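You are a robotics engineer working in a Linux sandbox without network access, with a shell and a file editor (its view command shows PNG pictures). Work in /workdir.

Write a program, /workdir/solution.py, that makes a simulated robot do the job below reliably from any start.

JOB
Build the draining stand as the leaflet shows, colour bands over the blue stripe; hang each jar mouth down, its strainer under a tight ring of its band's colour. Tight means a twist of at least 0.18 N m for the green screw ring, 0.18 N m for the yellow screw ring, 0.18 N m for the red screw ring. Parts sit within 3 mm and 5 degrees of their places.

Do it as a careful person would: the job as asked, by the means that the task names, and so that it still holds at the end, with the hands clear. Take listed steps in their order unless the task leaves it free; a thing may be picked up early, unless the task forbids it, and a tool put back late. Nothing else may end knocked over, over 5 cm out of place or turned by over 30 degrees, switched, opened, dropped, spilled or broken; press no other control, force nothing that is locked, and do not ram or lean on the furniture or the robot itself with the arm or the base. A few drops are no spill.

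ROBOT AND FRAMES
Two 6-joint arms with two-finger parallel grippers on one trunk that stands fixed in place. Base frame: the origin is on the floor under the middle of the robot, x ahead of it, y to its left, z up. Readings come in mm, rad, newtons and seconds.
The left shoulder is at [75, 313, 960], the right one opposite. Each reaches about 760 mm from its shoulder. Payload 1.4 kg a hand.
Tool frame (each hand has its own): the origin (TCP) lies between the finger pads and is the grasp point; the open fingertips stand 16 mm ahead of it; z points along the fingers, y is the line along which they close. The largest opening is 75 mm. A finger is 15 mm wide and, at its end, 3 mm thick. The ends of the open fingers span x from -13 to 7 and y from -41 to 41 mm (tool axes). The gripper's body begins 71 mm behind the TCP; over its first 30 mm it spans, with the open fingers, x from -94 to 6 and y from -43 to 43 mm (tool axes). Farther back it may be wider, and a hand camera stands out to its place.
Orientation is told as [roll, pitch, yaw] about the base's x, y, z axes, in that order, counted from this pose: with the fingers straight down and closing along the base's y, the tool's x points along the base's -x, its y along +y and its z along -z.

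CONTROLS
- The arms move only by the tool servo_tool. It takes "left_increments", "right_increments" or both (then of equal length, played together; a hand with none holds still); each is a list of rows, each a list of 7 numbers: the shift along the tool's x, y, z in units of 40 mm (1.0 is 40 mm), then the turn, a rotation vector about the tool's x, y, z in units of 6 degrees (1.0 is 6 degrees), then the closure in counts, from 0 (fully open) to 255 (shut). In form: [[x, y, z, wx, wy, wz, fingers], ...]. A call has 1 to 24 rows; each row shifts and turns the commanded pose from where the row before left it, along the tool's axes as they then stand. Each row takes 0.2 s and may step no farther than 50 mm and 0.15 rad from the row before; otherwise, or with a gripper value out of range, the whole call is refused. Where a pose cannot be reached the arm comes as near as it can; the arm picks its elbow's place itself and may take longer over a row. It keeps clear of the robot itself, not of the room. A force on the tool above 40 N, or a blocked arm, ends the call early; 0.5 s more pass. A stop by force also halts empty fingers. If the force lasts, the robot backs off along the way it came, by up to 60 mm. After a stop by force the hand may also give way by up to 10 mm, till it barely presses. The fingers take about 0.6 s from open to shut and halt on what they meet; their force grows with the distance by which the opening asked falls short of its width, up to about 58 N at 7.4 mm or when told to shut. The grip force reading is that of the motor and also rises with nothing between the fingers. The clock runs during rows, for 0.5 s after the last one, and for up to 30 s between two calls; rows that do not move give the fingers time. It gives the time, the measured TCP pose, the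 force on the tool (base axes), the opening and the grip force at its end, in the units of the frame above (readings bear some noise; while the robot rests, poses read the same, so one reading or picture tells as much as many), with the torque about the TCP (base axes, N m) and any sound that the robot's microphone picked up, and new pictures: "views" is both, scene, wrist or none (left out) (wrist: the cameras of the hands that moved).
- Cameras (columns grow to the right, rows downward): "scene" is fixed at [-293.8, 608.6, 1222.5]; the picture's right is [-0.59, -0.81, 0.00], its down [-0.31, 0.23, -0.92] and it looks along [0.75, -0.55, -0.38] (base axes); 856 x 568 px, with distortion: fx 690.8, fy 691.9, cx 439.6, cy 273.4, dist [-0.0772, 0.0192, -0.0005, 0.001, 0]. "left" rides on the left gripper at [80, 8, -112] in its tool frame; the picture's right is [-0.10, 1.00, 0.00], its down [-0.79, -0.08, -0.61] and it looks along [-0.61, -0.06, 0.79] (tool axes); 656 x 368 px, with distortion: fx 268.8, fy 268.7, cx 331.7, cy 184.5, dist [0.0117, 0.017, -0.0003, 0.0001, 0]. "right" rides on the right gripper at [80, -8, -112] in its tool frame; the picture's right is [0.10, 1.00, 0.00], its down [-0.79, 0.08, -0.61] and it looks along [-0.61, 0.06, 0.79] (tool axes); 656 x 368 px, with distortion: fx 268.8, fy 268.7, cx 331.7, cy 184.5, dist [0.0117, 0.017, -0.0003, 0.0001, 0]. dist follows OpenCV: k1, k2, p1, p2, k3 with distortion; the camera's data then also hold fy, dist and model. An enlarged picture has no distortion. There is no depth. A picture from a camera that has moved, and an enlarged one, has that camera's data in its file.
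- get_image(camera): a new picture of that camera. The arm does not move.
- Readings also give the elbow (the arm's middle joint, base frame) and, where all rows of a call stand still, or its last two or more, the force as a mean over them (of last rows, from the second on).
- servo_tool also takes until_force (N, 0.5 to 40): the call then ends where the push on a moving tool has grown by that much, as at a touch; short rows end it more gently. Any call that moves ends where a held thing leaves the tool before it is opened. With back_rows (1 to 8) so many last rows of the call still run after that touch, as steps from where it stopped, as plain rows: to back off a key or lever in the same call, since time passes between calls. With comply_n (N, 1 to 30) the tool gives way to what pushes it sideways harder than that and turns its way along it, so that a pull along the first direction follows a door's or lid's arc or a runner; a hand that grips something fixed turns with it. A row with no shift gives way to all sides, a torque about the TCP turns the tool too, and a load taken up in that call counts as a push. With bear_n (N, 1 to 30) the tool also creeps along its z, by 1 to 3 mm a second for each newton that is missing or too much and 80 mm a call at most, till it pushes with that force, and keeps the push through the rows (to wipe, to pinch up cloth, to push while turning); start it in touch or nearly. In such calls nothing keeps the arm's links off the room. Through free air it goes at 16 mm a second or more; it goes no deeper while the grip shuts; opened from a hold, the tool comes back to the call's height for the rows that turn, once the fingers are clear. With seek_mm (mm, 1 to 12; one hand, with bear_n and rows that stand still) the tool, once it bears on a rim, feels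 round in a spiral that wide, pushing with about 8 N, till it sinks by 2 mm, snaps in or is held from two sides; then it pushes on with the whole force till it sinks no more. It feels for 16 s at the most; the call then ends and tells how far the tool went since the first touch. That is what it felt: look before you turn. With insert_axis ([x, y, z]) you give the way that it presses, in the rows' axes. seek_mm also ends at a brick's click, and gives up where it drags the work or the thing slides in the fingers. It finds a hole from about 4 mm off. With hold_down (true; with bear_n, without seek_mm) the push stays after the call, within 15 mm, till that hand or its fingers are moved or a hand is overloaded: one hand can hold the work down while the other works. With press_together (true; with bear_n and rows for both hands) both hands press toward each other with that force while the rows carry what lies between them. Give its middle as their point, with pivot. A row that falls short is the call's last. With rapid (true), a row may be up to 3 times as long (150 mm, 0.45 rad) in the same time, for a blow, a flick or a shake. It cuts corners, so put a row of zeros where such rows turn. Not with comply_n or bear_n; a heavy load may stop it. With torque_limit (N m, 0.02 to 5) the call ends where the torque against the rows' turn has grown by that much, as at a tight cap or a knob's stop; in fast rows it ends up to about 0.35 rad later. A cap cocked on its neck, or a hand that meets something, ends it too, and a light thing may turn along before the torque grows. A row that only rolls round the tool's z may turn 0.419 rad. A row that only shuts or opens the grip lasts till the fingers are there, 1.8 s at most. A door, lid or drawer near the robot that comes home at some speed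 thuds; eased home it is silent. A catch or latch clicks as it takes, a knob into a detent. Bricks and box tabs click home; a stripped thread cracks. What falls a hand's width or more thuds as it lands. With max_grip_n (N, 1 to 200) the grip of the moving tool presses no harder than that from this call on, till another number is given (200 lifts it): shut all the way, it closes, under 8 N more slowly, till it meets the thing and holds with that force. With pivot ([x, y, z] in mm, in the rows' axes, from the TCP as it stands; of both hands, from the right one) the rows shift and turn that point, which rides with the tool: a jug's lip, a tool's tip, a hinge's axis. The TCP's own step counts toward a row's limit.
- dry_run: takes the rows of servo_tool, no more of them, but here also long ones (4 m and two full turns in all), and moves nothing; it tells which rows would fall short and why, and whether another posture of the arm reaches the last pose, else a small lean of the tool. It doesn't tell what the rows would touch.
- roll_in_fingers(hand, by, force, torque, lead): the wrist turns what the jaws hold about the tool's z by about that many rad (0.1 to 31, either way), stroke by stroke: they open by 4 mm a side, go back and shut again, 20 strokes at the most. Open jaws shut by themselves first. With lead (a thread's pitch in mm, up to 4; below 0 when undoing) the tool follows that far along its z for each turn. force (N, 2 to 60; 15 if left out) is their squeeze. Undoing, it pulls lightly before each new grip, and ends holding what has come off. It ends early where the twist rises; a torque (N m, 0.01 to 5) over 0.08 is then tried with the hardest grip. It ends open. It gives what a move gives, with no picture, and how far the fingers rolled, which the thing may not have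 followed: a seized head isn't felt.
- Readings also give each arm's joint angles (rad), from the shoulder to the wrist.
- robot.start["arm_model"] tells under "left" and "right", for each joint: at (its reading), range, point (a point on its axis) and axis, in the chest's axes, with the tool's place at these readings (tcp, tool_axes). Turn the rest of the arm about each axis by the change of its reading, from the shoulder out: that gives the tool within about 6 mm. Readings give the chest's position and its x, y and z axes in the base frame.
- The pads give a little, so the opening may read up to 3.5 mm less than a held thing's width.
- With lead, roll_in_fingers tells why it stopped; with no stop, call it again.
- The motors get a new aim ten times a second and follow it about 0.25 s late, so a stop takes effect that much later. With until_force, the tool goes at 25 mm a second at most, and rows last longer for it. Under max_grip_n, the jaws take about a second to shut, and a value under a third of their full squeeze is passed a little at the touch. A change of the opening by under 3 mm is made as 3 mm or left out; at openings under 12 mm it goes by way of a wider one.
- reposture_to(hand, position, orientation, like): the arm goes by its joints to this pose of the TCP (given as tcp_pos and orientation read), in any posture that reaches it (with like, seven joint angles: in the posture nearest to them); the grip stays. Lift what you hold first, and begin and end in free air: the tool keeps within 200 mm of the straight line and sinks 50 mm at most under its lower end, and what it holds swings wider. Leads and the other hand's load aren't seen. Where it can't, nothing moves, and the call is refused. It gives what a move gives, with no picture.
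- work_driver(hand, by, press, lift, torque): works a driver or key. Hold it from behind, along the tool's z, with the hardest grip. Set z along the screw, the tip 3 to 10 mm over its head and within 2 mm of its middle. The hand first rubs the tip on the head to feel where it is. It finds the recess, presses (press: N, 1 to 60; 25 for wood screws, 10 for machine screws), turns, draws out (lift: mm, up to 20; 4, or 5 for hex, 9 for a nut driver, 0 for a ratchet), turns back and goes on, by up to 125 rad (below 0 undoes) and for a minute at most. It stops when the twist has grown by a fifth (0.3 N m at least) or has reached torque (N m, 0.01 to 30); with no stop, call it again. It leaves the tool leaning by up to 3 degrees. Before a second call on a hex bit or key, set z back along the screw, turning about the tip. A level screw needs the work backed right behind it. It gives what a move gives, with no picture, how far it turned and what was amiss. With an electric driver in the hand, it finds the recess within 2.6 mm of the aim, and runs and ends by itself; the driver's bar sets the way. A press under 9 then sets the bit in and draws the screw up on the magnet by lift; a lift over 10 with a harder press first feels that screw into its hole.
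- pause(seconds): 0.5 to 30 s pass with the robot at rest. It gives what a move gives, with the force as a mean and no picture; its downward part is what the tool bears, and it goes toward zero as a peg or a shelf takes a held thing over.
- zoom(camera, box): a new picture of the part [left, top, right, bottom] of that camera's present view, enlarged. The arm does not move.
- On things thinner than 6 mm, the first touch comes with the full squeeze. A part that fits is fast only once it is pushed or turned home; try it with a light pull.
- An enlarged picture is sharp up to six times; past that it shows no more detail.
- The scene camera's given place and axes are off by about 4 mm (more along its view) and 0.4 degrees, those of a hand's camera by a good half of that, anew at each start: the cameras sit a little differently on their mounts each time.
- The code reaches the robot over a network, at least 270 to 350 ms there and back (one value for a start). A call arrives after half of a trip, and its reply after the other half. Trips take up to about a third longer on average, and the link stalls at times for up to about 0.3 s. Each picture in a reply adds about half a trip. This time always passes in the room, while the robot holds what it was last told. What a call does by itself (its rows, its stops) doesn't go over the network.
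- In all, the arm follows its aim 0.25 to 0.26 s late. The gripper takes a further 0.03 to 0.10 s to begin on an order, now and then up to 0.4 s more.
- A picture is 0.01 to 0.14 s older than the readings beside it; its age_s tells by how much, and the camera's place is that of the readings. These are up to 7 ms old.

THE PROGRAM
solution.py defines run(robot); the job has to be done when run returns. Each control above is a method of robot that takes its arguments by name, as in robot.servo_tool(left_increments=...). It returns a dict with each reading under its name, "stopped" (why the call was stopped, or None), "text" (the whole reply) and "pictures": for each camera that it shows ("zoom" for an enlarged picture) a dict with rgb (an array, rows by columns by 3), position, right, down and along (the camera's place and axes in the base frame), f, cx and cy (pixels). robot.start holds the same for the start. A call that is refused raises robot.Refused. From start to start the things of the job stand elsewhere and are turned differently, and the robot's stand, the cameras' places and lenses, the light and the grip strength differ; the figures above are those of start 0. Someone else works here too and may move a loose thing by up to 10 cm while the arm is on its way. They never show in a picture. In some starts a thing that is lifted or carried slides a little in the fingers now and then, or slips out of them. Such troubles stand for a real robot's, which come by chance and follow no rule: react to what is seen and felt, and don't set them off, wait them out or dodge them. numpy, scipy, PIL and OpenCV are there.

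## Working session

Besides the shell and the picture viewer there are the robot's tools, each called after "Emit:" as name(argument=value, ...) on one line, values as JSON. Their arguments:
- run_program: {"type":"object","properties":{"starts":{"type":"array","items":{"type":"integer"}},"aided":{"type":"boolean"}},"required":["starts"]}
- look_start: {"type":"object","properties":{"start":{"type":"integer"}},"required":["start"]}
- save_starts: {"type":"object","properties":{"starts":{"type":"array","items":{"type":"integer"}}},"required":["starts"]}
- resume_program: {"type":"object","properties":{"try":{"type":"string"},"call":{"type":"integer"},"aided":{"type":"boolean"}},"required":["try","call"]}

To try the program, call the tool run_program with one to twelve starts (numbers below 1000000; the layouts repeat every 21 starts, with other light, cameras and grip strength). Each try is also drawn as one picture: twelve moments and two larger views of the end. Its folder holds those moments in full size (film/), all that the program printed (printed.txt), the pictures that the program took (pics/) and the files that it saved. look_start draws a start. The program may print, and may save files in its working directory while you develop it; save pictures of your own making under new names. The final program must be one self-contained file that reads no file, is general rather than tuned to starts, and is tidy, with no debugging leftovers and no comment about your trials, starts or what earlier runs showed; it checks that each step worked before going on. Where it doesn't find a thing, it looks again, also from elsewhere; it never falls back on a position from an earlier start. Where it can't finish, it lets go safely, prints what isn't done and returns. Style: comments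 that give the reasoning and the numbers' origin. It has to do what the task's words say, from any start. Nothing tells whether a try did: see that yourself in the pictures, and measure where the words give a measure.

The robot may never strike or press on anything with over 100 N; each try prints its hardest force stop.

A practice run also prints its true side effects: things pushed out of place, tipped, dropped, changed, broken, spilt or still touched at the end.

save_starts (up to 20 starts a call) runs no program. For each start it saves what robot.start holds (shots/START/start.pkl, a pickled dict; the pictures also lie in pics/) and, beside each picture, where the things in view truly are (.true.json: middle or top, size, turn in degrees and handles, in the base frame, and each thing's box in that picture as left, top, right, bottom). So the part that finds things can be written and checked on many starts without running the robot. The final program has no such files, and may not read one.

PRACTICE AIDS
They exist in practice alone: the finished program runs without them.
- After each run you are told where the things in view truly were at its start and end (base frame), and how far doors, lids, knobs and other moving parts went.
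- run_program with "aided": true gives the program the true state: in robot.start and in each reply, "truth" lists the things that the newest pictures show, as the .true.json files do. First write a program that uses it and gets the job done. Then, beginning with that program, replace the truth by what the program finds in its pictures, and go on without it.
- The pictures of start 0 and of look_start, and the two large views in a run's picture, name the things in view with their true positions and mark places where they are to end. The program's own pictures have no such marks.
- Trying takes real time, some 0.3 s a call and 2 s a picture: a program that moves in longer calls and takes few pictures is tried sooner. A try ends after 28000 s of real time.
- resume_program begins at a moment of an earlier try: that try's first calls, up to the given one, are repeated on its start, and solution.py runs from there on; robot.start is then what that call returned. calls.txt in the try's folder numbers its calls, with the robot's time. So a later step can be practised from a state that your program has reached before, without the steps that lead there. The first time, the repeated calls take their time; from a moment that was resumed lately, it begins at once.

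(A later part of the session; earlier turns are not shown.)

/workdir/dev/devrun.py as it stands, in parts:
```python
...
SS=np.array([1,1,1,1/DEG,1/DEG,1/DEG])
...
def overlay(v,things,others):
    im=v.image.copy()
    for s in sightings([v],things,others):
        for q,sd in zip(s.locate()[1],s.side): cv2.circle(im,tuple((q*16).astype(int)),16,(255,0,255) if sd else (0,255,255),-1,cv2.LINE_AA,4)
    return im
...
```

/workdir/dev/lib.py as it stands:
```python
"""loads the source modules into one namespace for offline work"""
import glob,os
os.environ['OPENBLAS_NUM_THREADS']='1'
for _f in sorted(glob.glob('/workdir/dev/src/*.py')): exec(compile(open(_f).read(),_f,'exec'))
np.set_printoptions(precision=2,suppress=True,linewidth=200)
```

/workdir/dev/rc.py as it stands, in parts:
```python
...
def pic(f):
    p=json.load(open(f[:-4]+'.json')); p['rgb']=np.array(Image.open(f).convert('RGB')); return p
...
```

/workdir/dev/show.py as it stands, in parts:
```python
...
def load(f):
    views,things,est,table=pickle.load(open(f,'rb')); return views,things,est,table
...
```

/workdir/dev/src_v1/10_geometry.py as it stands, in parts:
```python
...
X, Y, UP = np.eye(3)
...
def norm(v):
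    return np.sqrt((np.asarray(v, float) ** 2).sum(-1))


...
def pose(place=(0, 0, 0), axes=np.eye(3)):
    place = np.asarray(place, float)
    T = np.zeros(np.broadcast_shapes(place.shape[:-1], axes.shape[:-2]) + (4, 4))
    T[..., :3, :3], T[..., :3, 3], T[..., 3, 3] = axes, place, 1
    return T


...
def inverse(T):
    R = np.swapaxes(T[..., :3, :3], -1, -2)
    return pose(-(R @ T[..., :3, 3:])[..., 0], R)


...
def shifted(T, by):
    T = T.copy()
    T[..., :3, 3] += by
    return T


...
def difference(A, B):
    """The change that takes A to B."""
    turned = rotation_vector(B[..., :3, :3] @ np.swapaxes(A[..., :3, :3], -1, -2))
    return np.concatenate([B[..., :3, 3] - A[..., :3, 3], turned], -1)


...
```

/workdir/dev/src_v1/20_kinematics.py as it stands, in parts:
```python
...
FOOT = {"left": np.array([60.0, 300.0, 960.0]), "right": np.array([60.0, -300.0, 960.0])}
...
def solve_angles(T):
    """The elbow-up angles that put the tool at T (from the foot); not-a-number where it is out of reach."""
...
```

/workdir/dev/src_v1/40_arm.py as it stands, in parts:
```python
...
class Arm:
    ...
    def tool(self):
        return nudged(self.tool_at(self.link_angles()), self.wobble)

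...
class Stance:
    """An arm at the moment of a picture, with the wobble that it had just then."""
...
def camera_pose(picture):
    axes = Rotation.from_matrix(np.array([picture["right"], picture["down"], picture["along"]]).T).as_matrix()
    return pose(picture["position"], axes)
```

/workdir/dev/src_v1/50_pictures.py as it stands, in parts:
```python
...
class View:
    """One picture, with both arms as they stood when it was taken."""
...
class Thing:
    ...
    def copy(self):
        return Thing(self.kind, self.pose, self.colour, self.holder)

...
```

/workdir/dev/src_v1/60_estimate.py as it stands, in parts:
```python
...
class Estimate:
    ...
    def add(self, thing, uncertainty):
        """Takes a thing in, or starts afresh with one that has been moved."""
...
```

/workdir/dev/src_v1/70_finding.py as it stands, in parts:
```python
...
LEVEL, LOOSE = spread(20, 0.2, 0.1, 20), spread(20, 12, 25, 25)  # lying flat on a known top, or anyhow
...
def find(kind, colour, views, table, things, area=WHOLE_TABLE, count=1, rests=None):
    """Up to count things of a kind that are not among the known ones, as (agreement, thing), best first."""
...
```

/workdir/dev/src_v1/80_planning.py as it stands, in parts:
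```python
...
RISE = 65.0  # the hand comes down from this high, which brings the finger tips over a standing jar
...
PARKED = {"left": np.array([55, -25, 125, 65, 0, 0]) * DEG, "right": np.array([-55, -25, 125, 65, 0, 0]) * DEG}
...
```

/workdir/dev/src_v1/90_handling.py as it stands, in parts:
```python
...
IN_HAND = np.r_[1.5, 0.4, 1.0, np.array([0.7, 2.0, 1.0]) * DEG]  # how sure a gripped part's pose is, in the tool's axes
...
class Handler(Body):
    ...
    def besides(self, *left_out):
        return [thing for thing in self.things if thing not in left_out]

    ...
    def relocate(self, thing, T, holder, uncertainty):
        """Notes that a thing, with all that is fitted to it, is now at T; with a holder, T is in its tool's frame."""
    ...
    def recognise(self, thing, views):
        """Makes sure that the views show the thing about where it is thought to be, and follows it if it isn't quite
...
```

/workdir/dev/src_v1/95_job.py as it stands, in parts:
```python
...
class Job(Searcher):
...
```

View /workdir/runs/030_start124/film.png

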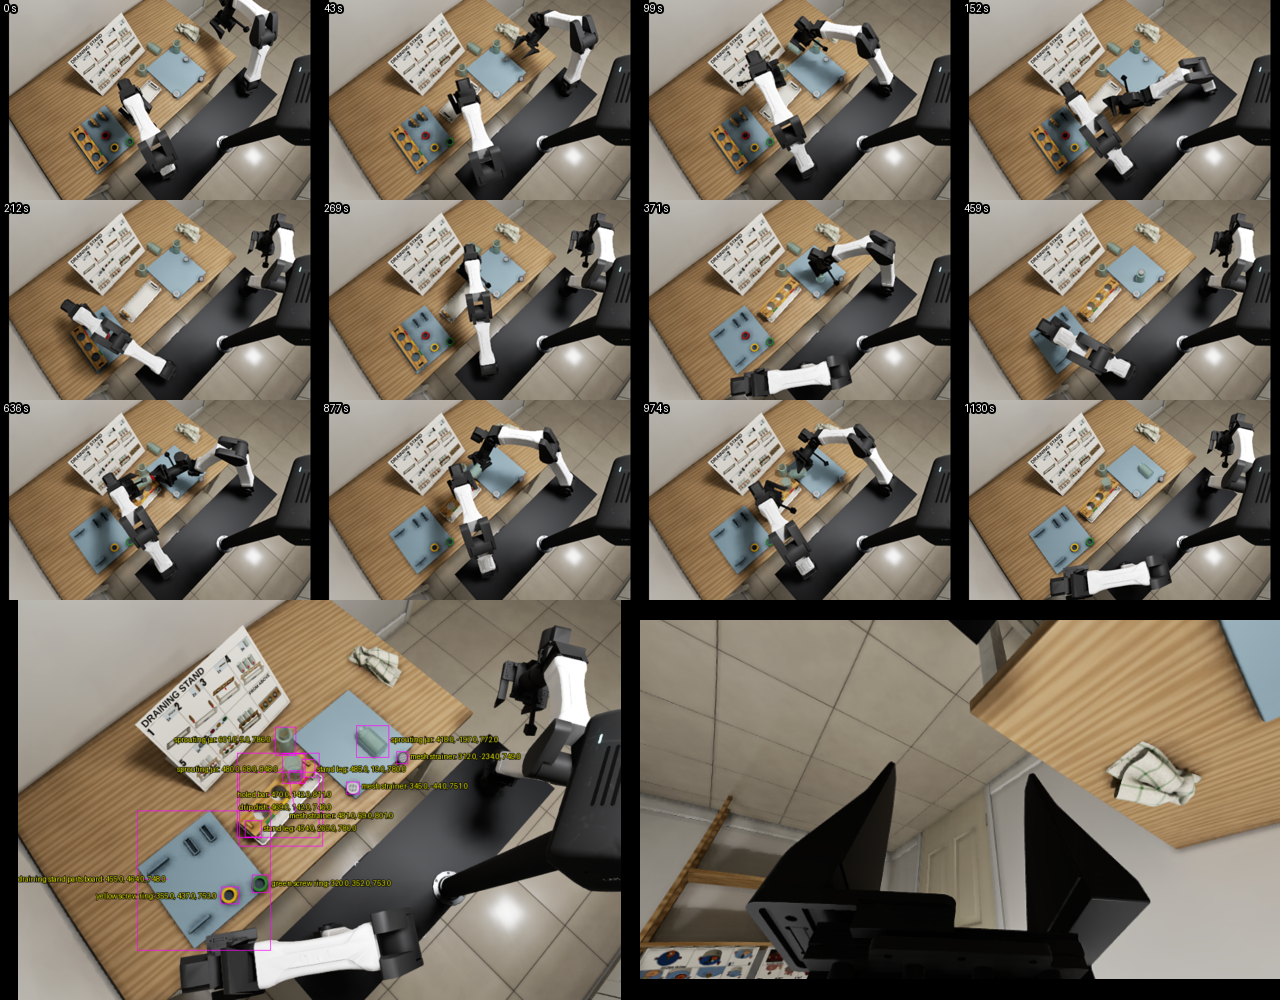

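```bash
cd /workdir/runs/030_start124; ls pics/*.png | tail -42 | xargs -n1 basename | tr '\n' ' '; echo; tail -150 calls.txt | awk '{printf "%s | ", $0}' | cut -c1-4000
```

```text
372_zoom.png 373_zoom.png 380_right.png 382_zoom.png 391_right.png 393_zoom.png 403_right.png 409_right.png 410_left.png 412_zoom.png 413_zoom.png 417_zoom.png 418_zoom.png 448_left.png 449_right.png 451_zoom.png 452_zoom.png 460_zoom.png 461_zoom.png 482_left.png 483_right.png 485_zoom.png 486_zoom.png 490_left.png 493_right.png 498_right.png 500_zoom.png 507_right.png 510_right.png 557_left.png 560_right.png 607_left.png 611_right.png 659_left.png 662_right.png 668_right.png 669_left.png 678_right.png 680_zoom.png 686_zoom.png 694_right.png 696_zoom.png 
500 841.6 s servo_tool | 501 842.7 s servo_tool | 502 846.5 s pause | 503 847.6 s servo_tool | 504 848.7 s servo_tool | 505 852.5 s pause | 506 853.5 s servo_tool | 507 854.6 s servo_tool | 508 859.0 s servo_tool | 509 860.4 s pause | 510 860.7 s get_image | 511 864.6 s servo_tool | 512 865.9 s pause | 513 866.3 s get_image | 514 871.8 s pause | 515 872.8 s servo_tool | 516 873.9 s servo_tool | 517 877.5 s pause | 518 878.5 s servo_tool | 519 879.6 s servo_tool | 520 883.1 s pause | 521 884.2 s servo_tool | 522 885.2 s servo_tool | 523 888.8 s pause | 524 889.8 s servo_tool | 525 890.9 s servo_tool | 526 894.5 s pause | 527 895.5 s servo_tool | 528 896.6 s servo_tool | 529 900.1 s pause | 530 901.2 s servo_tool | 531 902.3 s servo_tool | 532 905.9 s pause | 533 906.9 s servo_tool | 534 908.0 s servo_tool | 535 911.8 s pause | 536 912.8 s servo_tool | 537 913.9 s servo_tool | 538 917.6 s pause | 539 918.7 s servo_tool | 540 919.7 s servo_tool | 541 923.4 s pause | 542 924.5 s servo_tool | 543 925.5 s servo_tool | 544 929.3 s pause | 545 930.4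 s servo_tool | 546 931.4 s servo_tool | 547 935.3 s pause | 548 936.3 s servo_tool | 549 937.4 s servo_tool | 550 941.1 s pause | 551 942.2 s servo_tool | 552 943.2 s servo_tool | 553 947.0 s pause | 554 948.0 s servo_tool | 555 949.1 s servo_tool | 556 952.5 s servo_tool | 557 953.8 s pause | 558 954.1 s get_image | 559 958.3 s servo_tool | 560 961.8 s servo_tool | 561 963.1 s pause | 562 963.4 s get_image | 563 968.6 s pause | 564 969.6 s servo_tool | 565 970.7 s servo_tool | 566 974.2 s pause | 567 975.3 s servo_tool | 568 976.3 s servo_tool | 569 979.9 s pause | 570 981.0 s servo_tool | 571 982.0 s servo_tool | 572 985.6 s pause | 573 986.6 s servo_tool | 574 987.7 s servo_tool | 575 991.2 s pause | 576 992.2 s servo_tool | 577 993.3 s servo_tool | 578 995.9 s servo_tool | 579 999.5 s pause | 580 1000.6 s servo_tool | 581 1001.6 s servo_tool | 582 1005.3 s pause | 583 1006.3 s servo_tool | 584 1007.4 s servo_tool | 585 1011.1 s pause | 586 1012.2 s servo_tool | 587 1013.2 s servo_tool | 588 1017.1 s pause | 589 1018.1 s servo_tool | 590 1019.2 s servo_tool | 591 1022.8 s pause | 592 1023.9 s servo_tool | 593 1024.9 s servo_tool | 594 1028.7 s pause | 595 1029.7 s servo_tool | 596 1030.7 s servo_tool | 597 1034.5 s pause | 598 1035.5 s servo_tool | 599 1036.6 s servo_tool | 600 1040.2 s pause | 601 1041.2 s servo_tool | 602 1042.3 s servo_tool | 603 1046.0 s pause | 604 1047.1 s servo_tool | 605 1048.1 s servo_tool | 606 1050.3 s servo_tool | 607 1051.6 s pause | 608 1052.0 s get_image | 609 1054.5 s servo_tool | 610 1055.9 s pause | 611 1056.3 s get_image | 612 1063.0 s servo_tool | 613 1066.1 s servo_tool | 614 1070.3 s servo_tool | 615 1073.8 s servo_tool | 616 1075.1 s pause | 617 1075.4 s get_image | 618 1075.9 s get_image | 619 1079.6 s pause | 620 1080.7 s servo_tool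 | 621 1081.7 s servo_tool | 622 1084.4 s servo_tool | 623 1091.2 s servo_tool | 624 1095.2 s servo_tool | 625 1096.6 s pause | 626 1097.0 s get_image | 627 1098.5 s pause | 628 1098.9 s zoom | 629 1100.9 s servo_tool | 630 1102.2 s servo_tool | 631 1103.5 s servo_tool | 632 1104.8 s servo_tool | 633 1106.2 s pause | 634 1106.5 s zoom | 635 1107.9 s servo_tool | 636 1109.0 s servo_tool | 637 1110.0 s servo_tool | 638 1111.3 s servo_tool | 639 1112.7 s servo_tool | 640 1114.6 s servo_tool | 641 1115.9 s pause | 642 1116.2 s get_image | 643 1118.1 s pause | 644 1118.5 s zoom | 645 1122.9 s servo_tool | 646 1126.5 s servo_tool | 647 1127.6 s servo_tool | 648 1128.9 s servo_tool | 649 1130.0 s servo_tool | 
```

```bash
cd /workdir/runs/030_start124/pics; python - <<'E'
import cv2,numpy as np
fs='490_left 493_right 498_right 500_zoom 507_right 510_right 560_right 668_right 669_left 678_right 680_zoom 694_right'.split()
ims=[]
for f in fs:
    im=cv2.imread(f+'.png'); im=cv2.resize(im,(432,243)); cv2.putText(im,f,(5,18),0,0.6,(0,0,255),2); ims.append(im)
cv2.imwrite('/workdir/view/a.png',np.vstack([np.hstack(ims[i:i+3]) for i in range(0,12,3)]))
E
```

```text
(no output)
```

View /workdir/view/a.png

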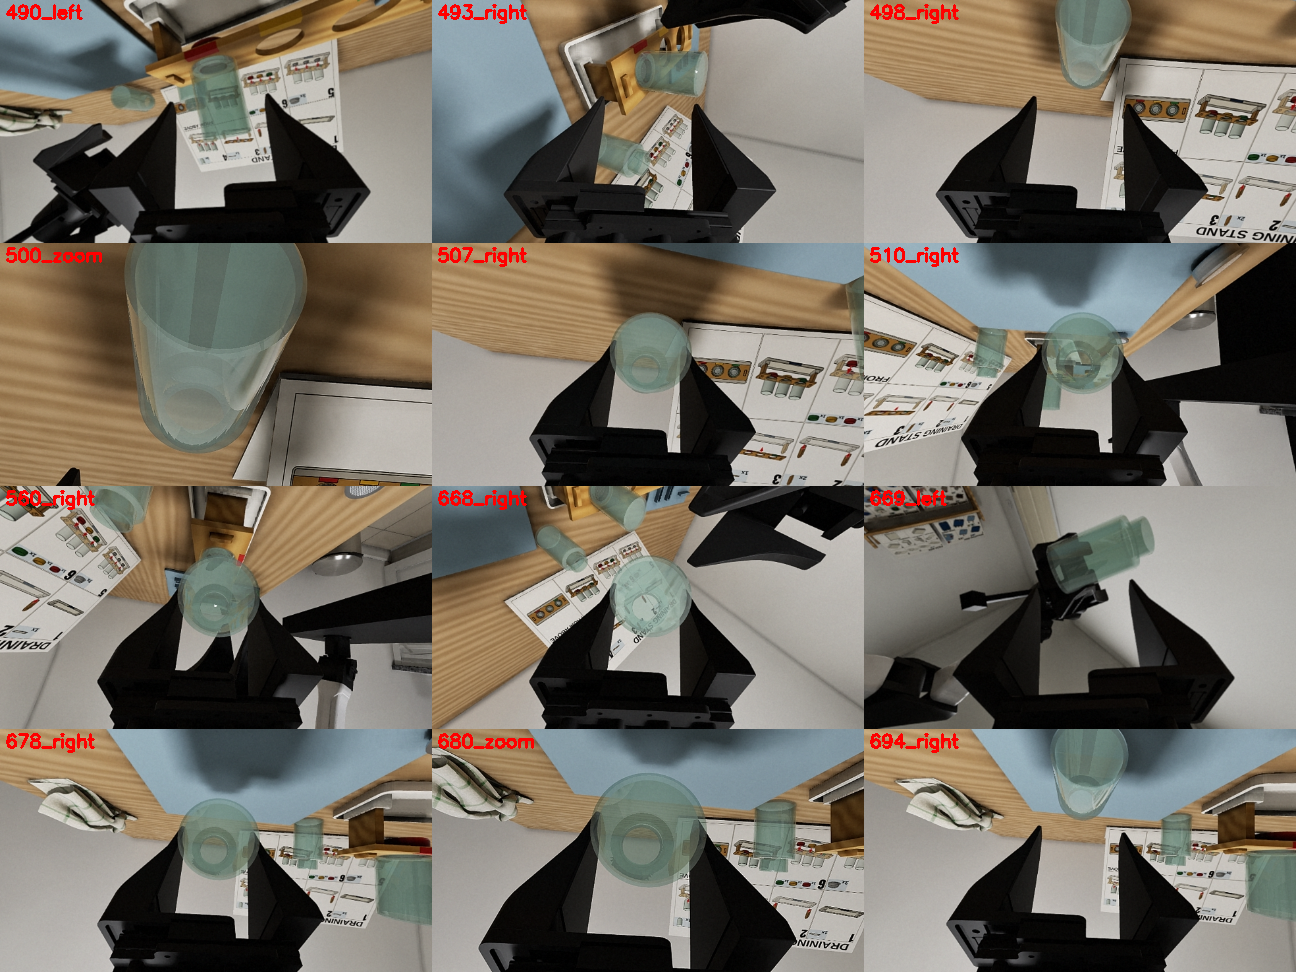

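```bash
cd /workdir/dev; cat > t_124.py <<'E'
from rc import *
import lib
run='030_start124'; D='/workdir/runs/'+run+'/pics/'
views,est,table=pickle.load(open(f'/tmp/fe_{run}.pkl','rb')); arms=est.arms
W=Job.__new__(Job); W.arms=arms; W.estimate=est; W.table=table
def tr(w,what,*a):
    if what=='recognise': print('  merit %.2f'%a[2],(difference(a[0].pose,a[1].pose)*SS).round(1)); w.last=a
lib.Handler.trace=tr
def at(h,f,width):
    p=pic(D+f+'.png'); a=arms[h]; a.angles=solve_angles(shifted(camera_pose(p)@inverse(a.lens),-FOOT[h])); a.aim=a.angles.copy(); a.width=width; return p
arms['left'].angles=PARKED['left'].copy()
def view(h,f,width):
    p=at(h,f,width); return View(p,h,{k:Stance(a) for k,a in arms.items()})
v=view('right','498_right',75)
fs=find('jar','jade',[v],table,est.things,((640,-210),(740,-120)),2)
for m,t in fs: print('%.2f'%m,t.pose[:3,3].round(),t.pose[:3,2].round(2))
jar=fs[0][1]; est.add(jar,LEVEL); W.recognise(jar,[v]); print(jar.pose[:3,3],jar.pose[:3,2])
ims=[overlay(v,[jar],W.besides(jar))]
v=view('right','507_right',54); R=arms['right']
held=inverse(shifted(R.tool(),-RISE*UP))@jar.pose; print('held',held[:3,3].round(1),held[:3,2].round(2))
R.held=jar; W.relocate(jar,held,R,IN_HAND); ims.append(overlay(v,[jar],W.besides(jar)))
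for f in ('507_right','510_right','560_right','678_right'):
    v=view('right',f,54); W.relocate(jar,held,R,IN_HAND); print(f,'%.1f'%W.recognise(jar,[v]),jar.pose[:3,3].round(1),jar.pose[:3,2].round(2)); ims.append(overlay(v,[jar],W.besides(jar)))
pr=at('right','668_right',54); pl=at('left','669_left',75); S={k:Stance(a) for k,a in arms.items()}; vs=[View(pr,'right',S),View(pl,'left',S)]
W.relocate(jar,held,R,IN_HAND); print('two','%.1f'%W.recognise(jar,vs),jar.pose[:3,3].round(1),jar.pose[:3,2].round(2)); ims+=[overlay(v,[jar],W.besides(jar)) for v in vs]
cv2.imwrite('/workdir/view/a.png',np.vstack([np.hstack(ims[i:i+2]) for i in range(0,8,2)])[...,::-1])
E
python t_124.py
```

```text
0.36 [ 683. -164.  763.] [ 0.99  0.13 -0.  ]
  merit 0.49 [ 2.8  0.2 -0.1 -0.  -0.   0.1]
[ 685.84 -164.25  763.  ] [0.99 0.13 0.  ]
held [-32.4  -0.2  11.9] [-0.76 -0.    0.65]
  merit 0.64 [11.3 -0.5 14.2 -0.2  1.9 -0.1]
507_right 18.1 [-21.1  -0.7  26.1] [-0.74  0.    0.68]
  merit 0.53 [  26.    -0.1  -39.4    0.2 -102.6    0. ]
510_right 104.2 [ -6.3  -0.3 -27.6] [-0.47 -0.   -0.88]
  merit 0.48 [11.8 -0.6 14.  -0.1  2.5  0. ]
560_right 18.3 [-20.6  -0.8  25.8] [-0.73 -0.    0.68]
  merit 0.58 [  25.3    0.7  -37.8   -0.1 -101.2   -0.8]
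678_right 102.8 [ -7.1   0.5 -25.9] [-0.49  0.01 -0.87]
  merit 0.55 [13.5 -1.2 16.6  0.2  6.9  0.4]
two 21.5 [-18.9  -1.4  28.5] [-0.67 -0.01  0.74]
```

```bash
cd /workdir/dev; cat >> t_124.py <<'E'
print('--- right prior')
v=view('right','507_right',54); W.relocate(jar,held,R,IN_HAND); W.recognise(jar,[v]); good=jar.pose.copy(); ims=[]
for f in ('507_right','510_right','560_right','678_right'):
    v=view('right',f,54)
    for d in (0,6,-6):
        W.relocate(jar,good@pose(d*UP),R,IN_HAND); print(f,d,'%.1f'%W.recognise(jar,[v]),jar.pose[:3,3].round(1),jar.pose[:3,2].round(2))
        if d==0: ims.append(overlay(v,[jar],W.besides(jar)))
cv2.imwrite('/workdir/view/b.png',np.vstack([np.hstack(ims[i:i+2]) for i in range(0,4,2)])[...,::-1])
E
python t_124.py | sed -n '/---/,$p'; sed -n 480,514p ../runs/030_start124/calls.txt | tr '\n' '|'
```

```text
--- right prior
  merit 0.64 [11.3 -0.5 14.2 -0.2  1.9 -0.1]
  merit 0.77 [ 0.1  0.   0.3 -0.   0.3 -0. ]
507_right 0 0.3 [-21.1  -0.7  26.1] [-0.74  0.    0.68]
  merit 0.75 [ 4.3 -0.1 -3.7 -0.2  0.   0.2]
507_right 6 5.6 [-21.2  -0.7  26.5] [-0.74  0.    0.68]
  merit 0.77 [-4.2  0.   4.2 -0.1  0.3 -0.2]
507_right -6 6.0 [-20.9  -0.6  26.2] [-0.73  0.    0.68]
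  merit 0.55 [ 8.3 -0.1 -9.4 -0.2  0.9 -0.6]
510_right 0 12.5 [-12.8  -0.8  16.7] [-0.73  0.01  0.69]
  merit 0.51 [ 13.2   0.  -48.7  -0.  -95.8  -0.1]
510_right 6 97.3 [-12.3  -0.7 -18.6] [-0.6  0.  -0.8]
  merit 0.56 [ 3.8 -0.1 -5.3 -0.2  0.7 -0.7]
510_right -6 6.5 [-12.9  -0.8  16.7] [-0.73  0.01  0.69]
  merit 0.60 [ 0.4  0.1  0.  -0.1  0.8 -0.1]
560_right 0 0.8 [-21.1  -0.7  26.1] [-0.74  0.    0.68]
  merit 0.58 [ 4.6  0.2 -3.7 -0.   0.8 -0.1]
560_right 6 6.0 [-20.9  -0.5  26.4] [-0.73  0.    0.69]
  merit 0.60 [ 0.5 -0.  -0.2  0.1  0.7  0. ]
560_right -6 0.7 [-16.7  -0.7  22. ] [-0.74  0.    0.68]
  merit 0.56 [-0.3 -0.  -1.9  0.  -1.5  0.1]
678_right 0 1.9 [-21.4  -0.7  24.2] [-0.75 -0.    0.66]
  merit 0.60 [-0.6 -0.1 -1.6  0.   0.1 -0. ]
678_right 6 1.8 [-26.1  -0.8  28.5] [-0.73  0.    0.68]
  merit 0.59 [-4.5 -0.3  1.8  0.  -1.4  0.1]
678_right -6 4.9 [-21.2  -1.   23.8] [-0.75 -0.    0.66]
480 802.0 s servo_tool|481 805.5 s pause|482 806.6 s servo_tool|483 807.6 s servo_tool|484 811.2 s pause|485 812.2 s servo_tool|486 813.2 s servo_tool|487 817.0 s pause|488 818.0 s servo_tool|489 819.1 s servo_tool|490 822.9 s pause|491 824.0 s servo_tool|492 825.0 s servo_tool|493 828.8 s pause|494 829.8 s servo_tool|495 830.9 s servo_tool|496 834.6 s pause|497 835.7 s servo_tool|498 836.8 s servo_tool|499 840.6 s pause|500 841.6 s servo_tool|501 842.7 s servo_tool|502 846.5 s pause|503 847.6 s servo_tool|504 848.7 s servo_tool|505 852.5 s pause|506 853.5 s servo_tool|507 854.6 s servo_tool|508 859.0 s servo_tool|509 860.4 s pause|510 860.7 s get_image|511 864.6 s servo_tool|512 865.9 s pause|513 866.3 s get_image|514 871.8 s pause|
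```

```bash
cd /workdir/runs; python - <<'E'
import glob,re,numpy as np,os
R={'jar':58,'capped':58,'leg':45,'bar':145,'ring':25,'strainer':20}
n=0;c={}
for d in sorted(glob.glob('02[89]_start*')):
    for l in open(d+'/say.txt'):
        m=re.match(r'\[(\d+) .*recognise (\w+)( jar)? held merit (\S+) \[(.*)\]',l)
        if m:
            v=np.array(m[5].split(),float); k=m[2]; off=max(np.linalg.norm(v[:3]),np.linalg.norm(v[3:])/57.3*R[k]); n+=1
            nv=len(glob.glob(d+'/r%04d%s?.jpg'%(int(m[1]),k[:3])))
            c.setdefault((k,nv),[]).append(off)
            if off>6: print(d,m[1],k,nv,m[4],v)
for k,v in c.items(): print(k,len(v),np.percentile(v,[50,90,97]).round(1))
E
```

```text
028_start42 63 jar 2 0.49 [ 2.2  1.3  6.4  0.1 14.1  0.1]
028_start56 823 jar 1 0.68 [-4.8 -0.5  6.4 -0.3  0.3 -0.3]
028_start8 798 jar 1 0.50 [10.   1.2 19.3 -0.5 -6.6  0.6]
029_start25 709 strainer 1 0.88 [ 4.2  0.4 -5.   0.6  1.7 -0.2]
029_start25 715 strainer 2 0.71 [-4.  -0.2  5.7 -0.1 -4.4 -0.5]
029_start42 55 jar 1 0.70 [ 0.3  0.9 -1.7  0.4  7.   0.6]
029_start42 60 jar 1 0.60 [-10.7  -0.3  19.9  -0.5  -0.2  -0.7]
029_start62 148 bar 2 0.75 [-0.3 -0.1  0.7  0.3 -2.5 -0.4]
029_start62 192 jar 1 0.72 [-0.9 -0.3 11.   0.1  0.3 -0.6]
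('leg', 1) 68 [1.  1.9 2.9]
('leg', 2) 48 [1.4 2.7 3.5]
('bar', 1) 25 [2.  3.3 3.9]
('bar', 2) 25 [0.6 1.1 2.8]
('jar', 1) 141 [0.9 2.6 6.8]
('strainer', 1) 77 [1.9 3.6 4.6]
('strainer', 2) 88 [1.1 3.3 4.9]
('ring', 1) 81 [1.  2.3 2.5]
('ring', 2) 74 [1.2 2.8 3.5]
('capped', 1) 71 [2.1 3.2 3.7]
('capped', 2) 149 [1.1 2.7 3.2]
('jar', 2) 1 [14.3 14.3 14.3]
```

```bash
cd /workdir/runs; for n in 114 116 118 123; do echo == $n; cat 030_start$n/printed.txt; wc -l < 030_start$n/calls.txt; done; ls 030_start114/pics/*.png | xargs -n1 basename | sed 's/.png//' | tr '\n' ' ' | cut -c1-1800
```

```text
== 114
build_stand: the leg isn't where it was
build_stand: the bar isn't where it was
hang_jar: the ring isn't where it was
hang_jar: the capped jar doesn't go in
The stand is built and all three jars hang in it.
1374
== 116
hang_jar: stopped in row 9 (right hand): the held thing left the tool; the commanded pose is now the measured one
hang_jar: the ring isn't where it was
The stand is built and all three jars hang in it.
1111
== 118
hang_jar: the strainer has moved
hang_jar: the strainer is out of reach
The stand is built and all three jars hang in it.
986
== 123
hang_jar: the jar isn't where it was
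The stand is built and all three jars hang in it.
961
000_left 000_right 000_scene 002_left 002_right 005_left 005_right 008_left 008_right 012_left 012_right 016_left 016_right 020_left 020_right 024_left 024_right 028_left 028_right 032_zoom 036_zoom 043_left 045_zoom 057_left 063_left 064_right 066_zoom 068_zoom 071_zoom 072_zoom 089_left 090_right 092_zoom 093_zoom 1005_left 1006_right 1008_zoom 1009_zoom 1014_zoom 1015_zoom 101_left 1040_left 1043_zoom 1051_zoom 1065_left 1067_zoom 1071_left 1075_right 1080_left 1082_zoom 1091_left 1098_left 1099_right 109_left 1101_zoom 1102_zoom 1105_zoom 1106_zoom 1125_left 1126_right 1128_zoom 1129_zoom 112_left 1133_right 1135_zoom 1147_right 1150_right 1152_zoom 1161_zoom 116_left 1175_right 1177_zoom 1181_right 1183_zoom 1197_right 1203_right 1204_left 1206_zoom 1207_zoom 1212_zoom 1213_zoom 121_right 1228_right 1229_left 1231_zoom 1232_zoom 1238_left 1240_zoom 1247_left 124_zoom 1253_left 1254_right 1256_zoom 1257_zoom 1261_zoom 1262_zoom 127_zoom 1280_left 1281_right 1283_zoom 1284_zoom 1291_right 1293_zoom 1307_right 1309_zoom 1322_right 1329_right 1330_left 1332_zoom 1333_zoom 1337_zoom 1338_zoom 135_left 1369_left 1370_right 1372_zoom 1373_zoom 137_zoom 1398_left 1399_right 1401_zoom 1402_zoom 1405_zoom 1406_zoom 1424_left 1425_right 1427_zoom 1428_zoom 1433_left 1436_right 147_left 153_left 154_right 156_zoom 157_zoom 165_zoom 166_zoom 186_left 187_right 189_zoom 190_zoom 199_zoom 200_zoom 219_left 220_right 222_zoom 223_zoom 230_left 238_left 241_left 245_left 247_zoom 259_left 265_left 266_right 268_zoom 269_zoom 272_zoom 273_zoom 291_left 292_right 294_zoom 295_zoom 299_right 302_zoom 310_right 314_right 317_zoom 321_zoom 334_right 336_zoom 341_right 343_zoom 355_right 361_right 362_left 364_zoom 365_zoom 371_zoom 372_zoom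 386_right 387_left 390_zoom 391_zoom 396_left 
```

View /workdir/runs/030_start114/film.png

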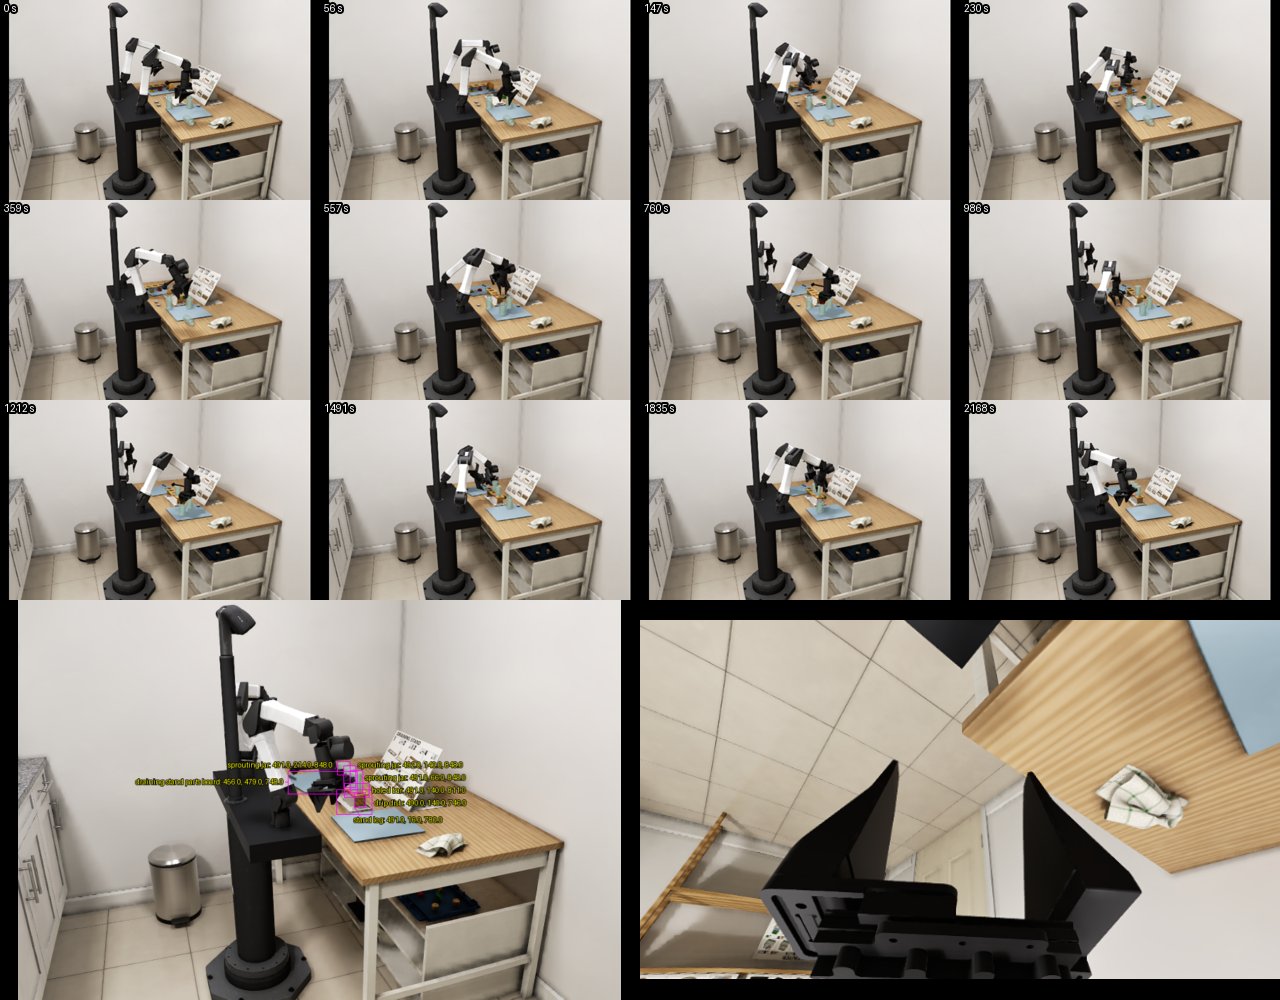

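```bash
cd /workdir/runs/030_start114; cat > /workdir/dev/mont.py <<'E'
import cv2,numpy as np,sys
fs=sys.argv[2:]; ims=[]
for f in fs:
    im=cv2.imread('/workdir/runs/%s/pics/%s.png'%(sys.argv[1],f)); im=cv2.resize(im,(432,243)); cv2.putText(im,f,(5,18),0,0.6,(0,0,255),2); ims.append(im)
ims+=[0*ims[0]]*(-len(ims)%3)
cv2.imwrite('/workdir/view/a.png',np.vstack([np.hstack(ims[i:i+3]) for i in range(0,len(ims),3)]))
E
python /workdir/dev/mont.py 030_start114 002_left 043_left 045_zoom 057_left 101_left 109_left 112_left 116_left 135_left 230_left 238_left 245_left; ls pics/*.png | xargs -n1 basename | sed 's/.png//' | sort -n | tr '\n' ' ' | cut -c780-2600
```

```text
41_right 343_zoom 355_right 361_right 362_left 364_zoom 365_zoom 371_zoom 372_zoom 386_right 387_left 390_zoom 391_zoom 396_left 398_zoom 409_left 415_left 416_right 418_zoom 419_zoom 422_zoom 423_zoom 440_left 441_right 443_zoom 444_zoom 452_zoom 453_zoom 470_left 471_right 473_zoom 474_zoom 482_right 484_zoom 499_right 501_zoom 509_right 515_right 516_left 518_zoom 519_zoom 524_zoom 525_zoom 553_left 554_right 556_zoom 557_zoom 579_left 580_right 582_zoom 583_zoom 591_zoom 592_zoom 611_left 612_right 614_zoom 615_zoom 620_right 622_zoom 631_right 635_right 637_zoom 640_zoom 648_right 650_zoom 654_right 656_zoom 668_right 674_right 675_left 677_zoom 678_zoom 681_zoom 682_zoom 699_right 700_left 702_zoom 704_zoom 710_left 717_left 720_left 724_left 726_zoom 739_left 745_left 746_right 748_zoom 749_zoom 752_zoom 753_zoom 770_left 771_right 773_zoom 774_zoom 778_zoom 779_zoom 794_left 795_right 797_zoom 798_zoom 805_right 807_zoom 817_right 819_zoom 831_right 839_right 840_left 842_zoom 843_zoom 847_zoom 848_zoom 881_left 882_right 884_zoom 885_zoom 889_zoom 890_zoom 906_left 907_right 909_zoom 910_zoom 914_zoom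 915_zoom 932_left 933_right 935_zoom 936_zoom 939_zoom 940_zoom 958_left 959_right 961_zoom 962_zoom 965_zoom 966_zoom 981_left 982_right 984_zoom 985_zoom 988_zoom 989_zoom 1005_left 1006_right 1008_zoom 1009_zoom 1014_zoom 1015_zoom 1040_left 1043_zoom 1051_zoom 1065_left 1067_zoom 1071_left 1075_right 1080_left 1082_zoom 1091_left 1098_left 1099_right 1101_zoom 1102_zoom 1105_zoom 1106_zoom 1125_left 1126_right 1128_zoom 1129_zoom 1133_right 1135_zoom 1147_right 1150_right 1152_zoom 1161_zoom 1175_right 1177_zoom 1181_right 1183_zoom 1197_right 1203_right 1204_left 1206_zoom 1207_zoom 1212_zoom 1213_zoom 1228_right 1229_left 1231_zoom 1232_zoom 1238_left 1240_zoom 1247_left 1253_le
```

View /workdir/view/a.png

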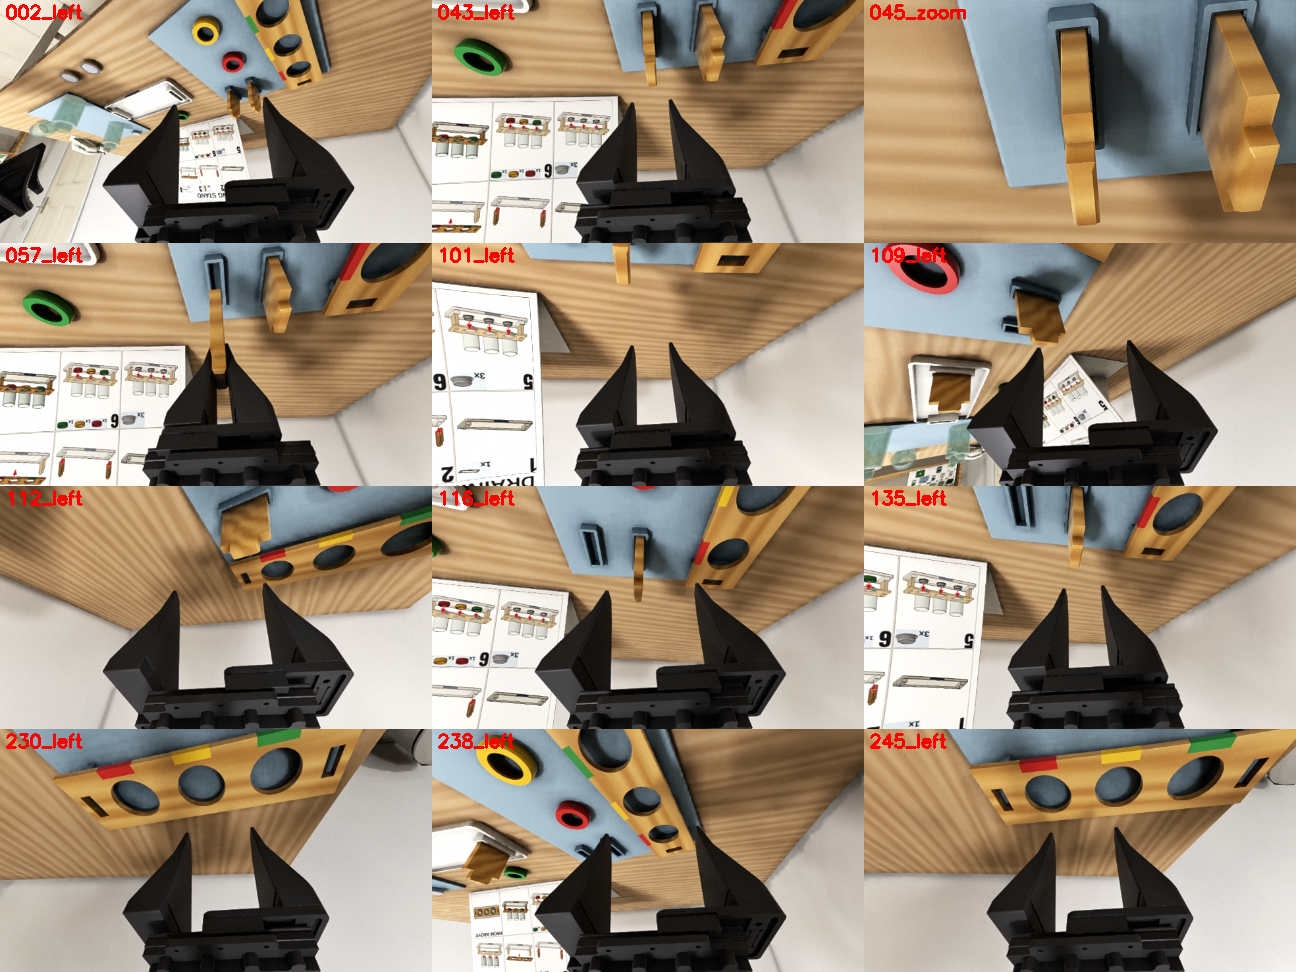

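```bash
python /workdir/dev/mont.py 030_start114 839_right 840_left 881_left 882_right 884_zoom 885_zoom 889_zoom 890_zoom 914_zoom 915_zoom 1101_zoom 1102_zoom; sed -n 780,830p /workdir/runs/030_start114/calls.txt | awk '{printf "%s:%s ",$1,substr($4,1,2)}'
```

```text
780:se 781:se 782:se 783:pa 784:ge 785:ge 786:pa 787:zo 788:zo 789:se 790:se 791:pa 792:zo 793:zo 794:se 795:se 796:se 797:se 798:se 799:se 800:se 801:se 802:se 803:se 804:se 805:se 806:se 807:se 808:se 809:se 810:se 811:se 812:pa 813:se 814:se 815:se 816:se 817:se 818:se 819:se 820:se 821:se 822:se 823:se 824:pa 825:ge 826:ge 827:pa 828:zo 829:zo 830:se 
```

View /workdir/view/a.png

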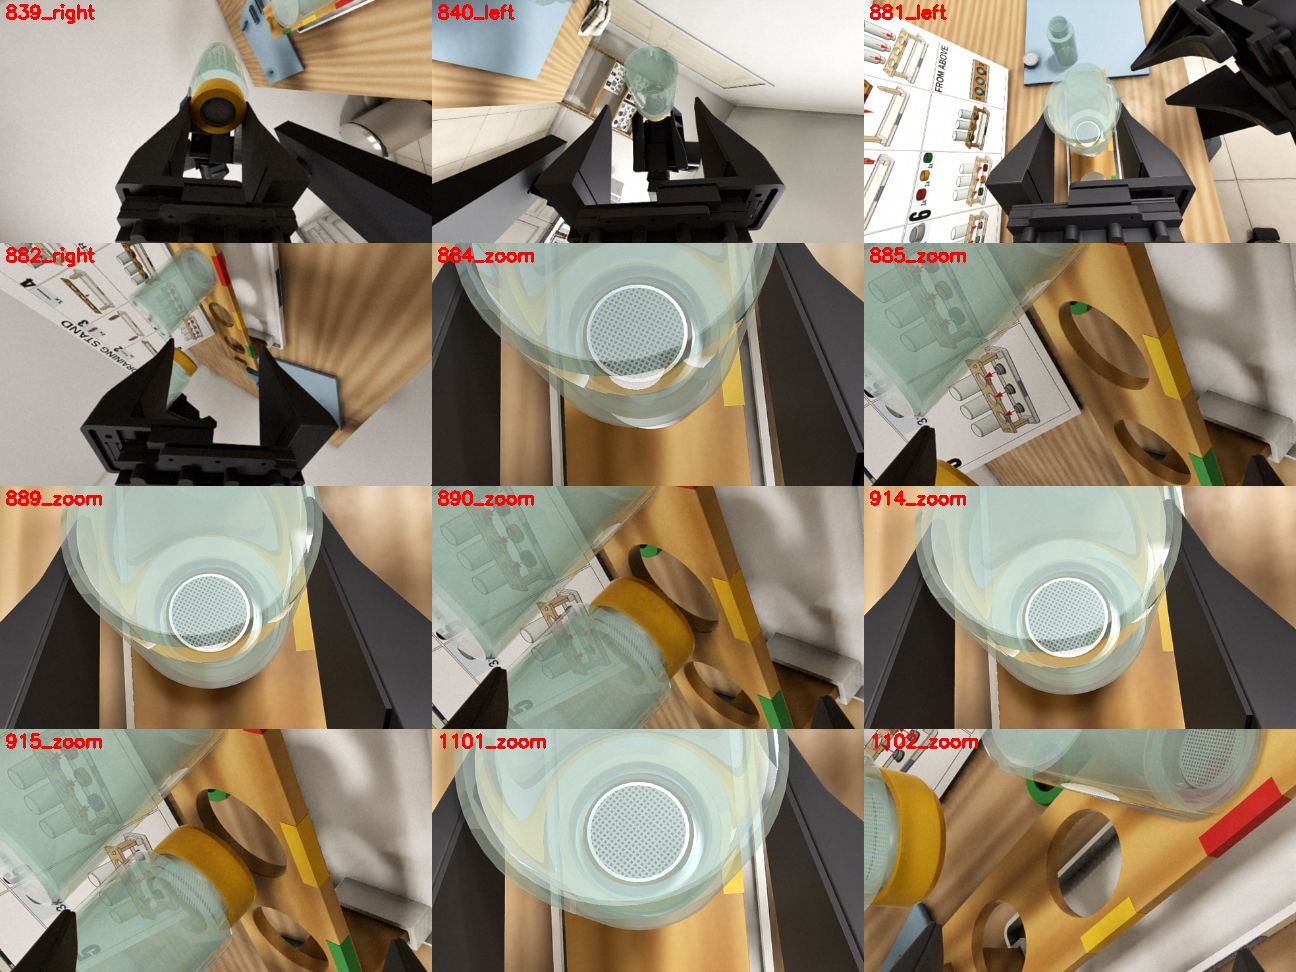

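Emit:
save_starts(starts=[114])

```text
shots/114: start.pkl, pics/000_scene.true.json, pics/000_right.true.json, pics/000_left.true.json
```

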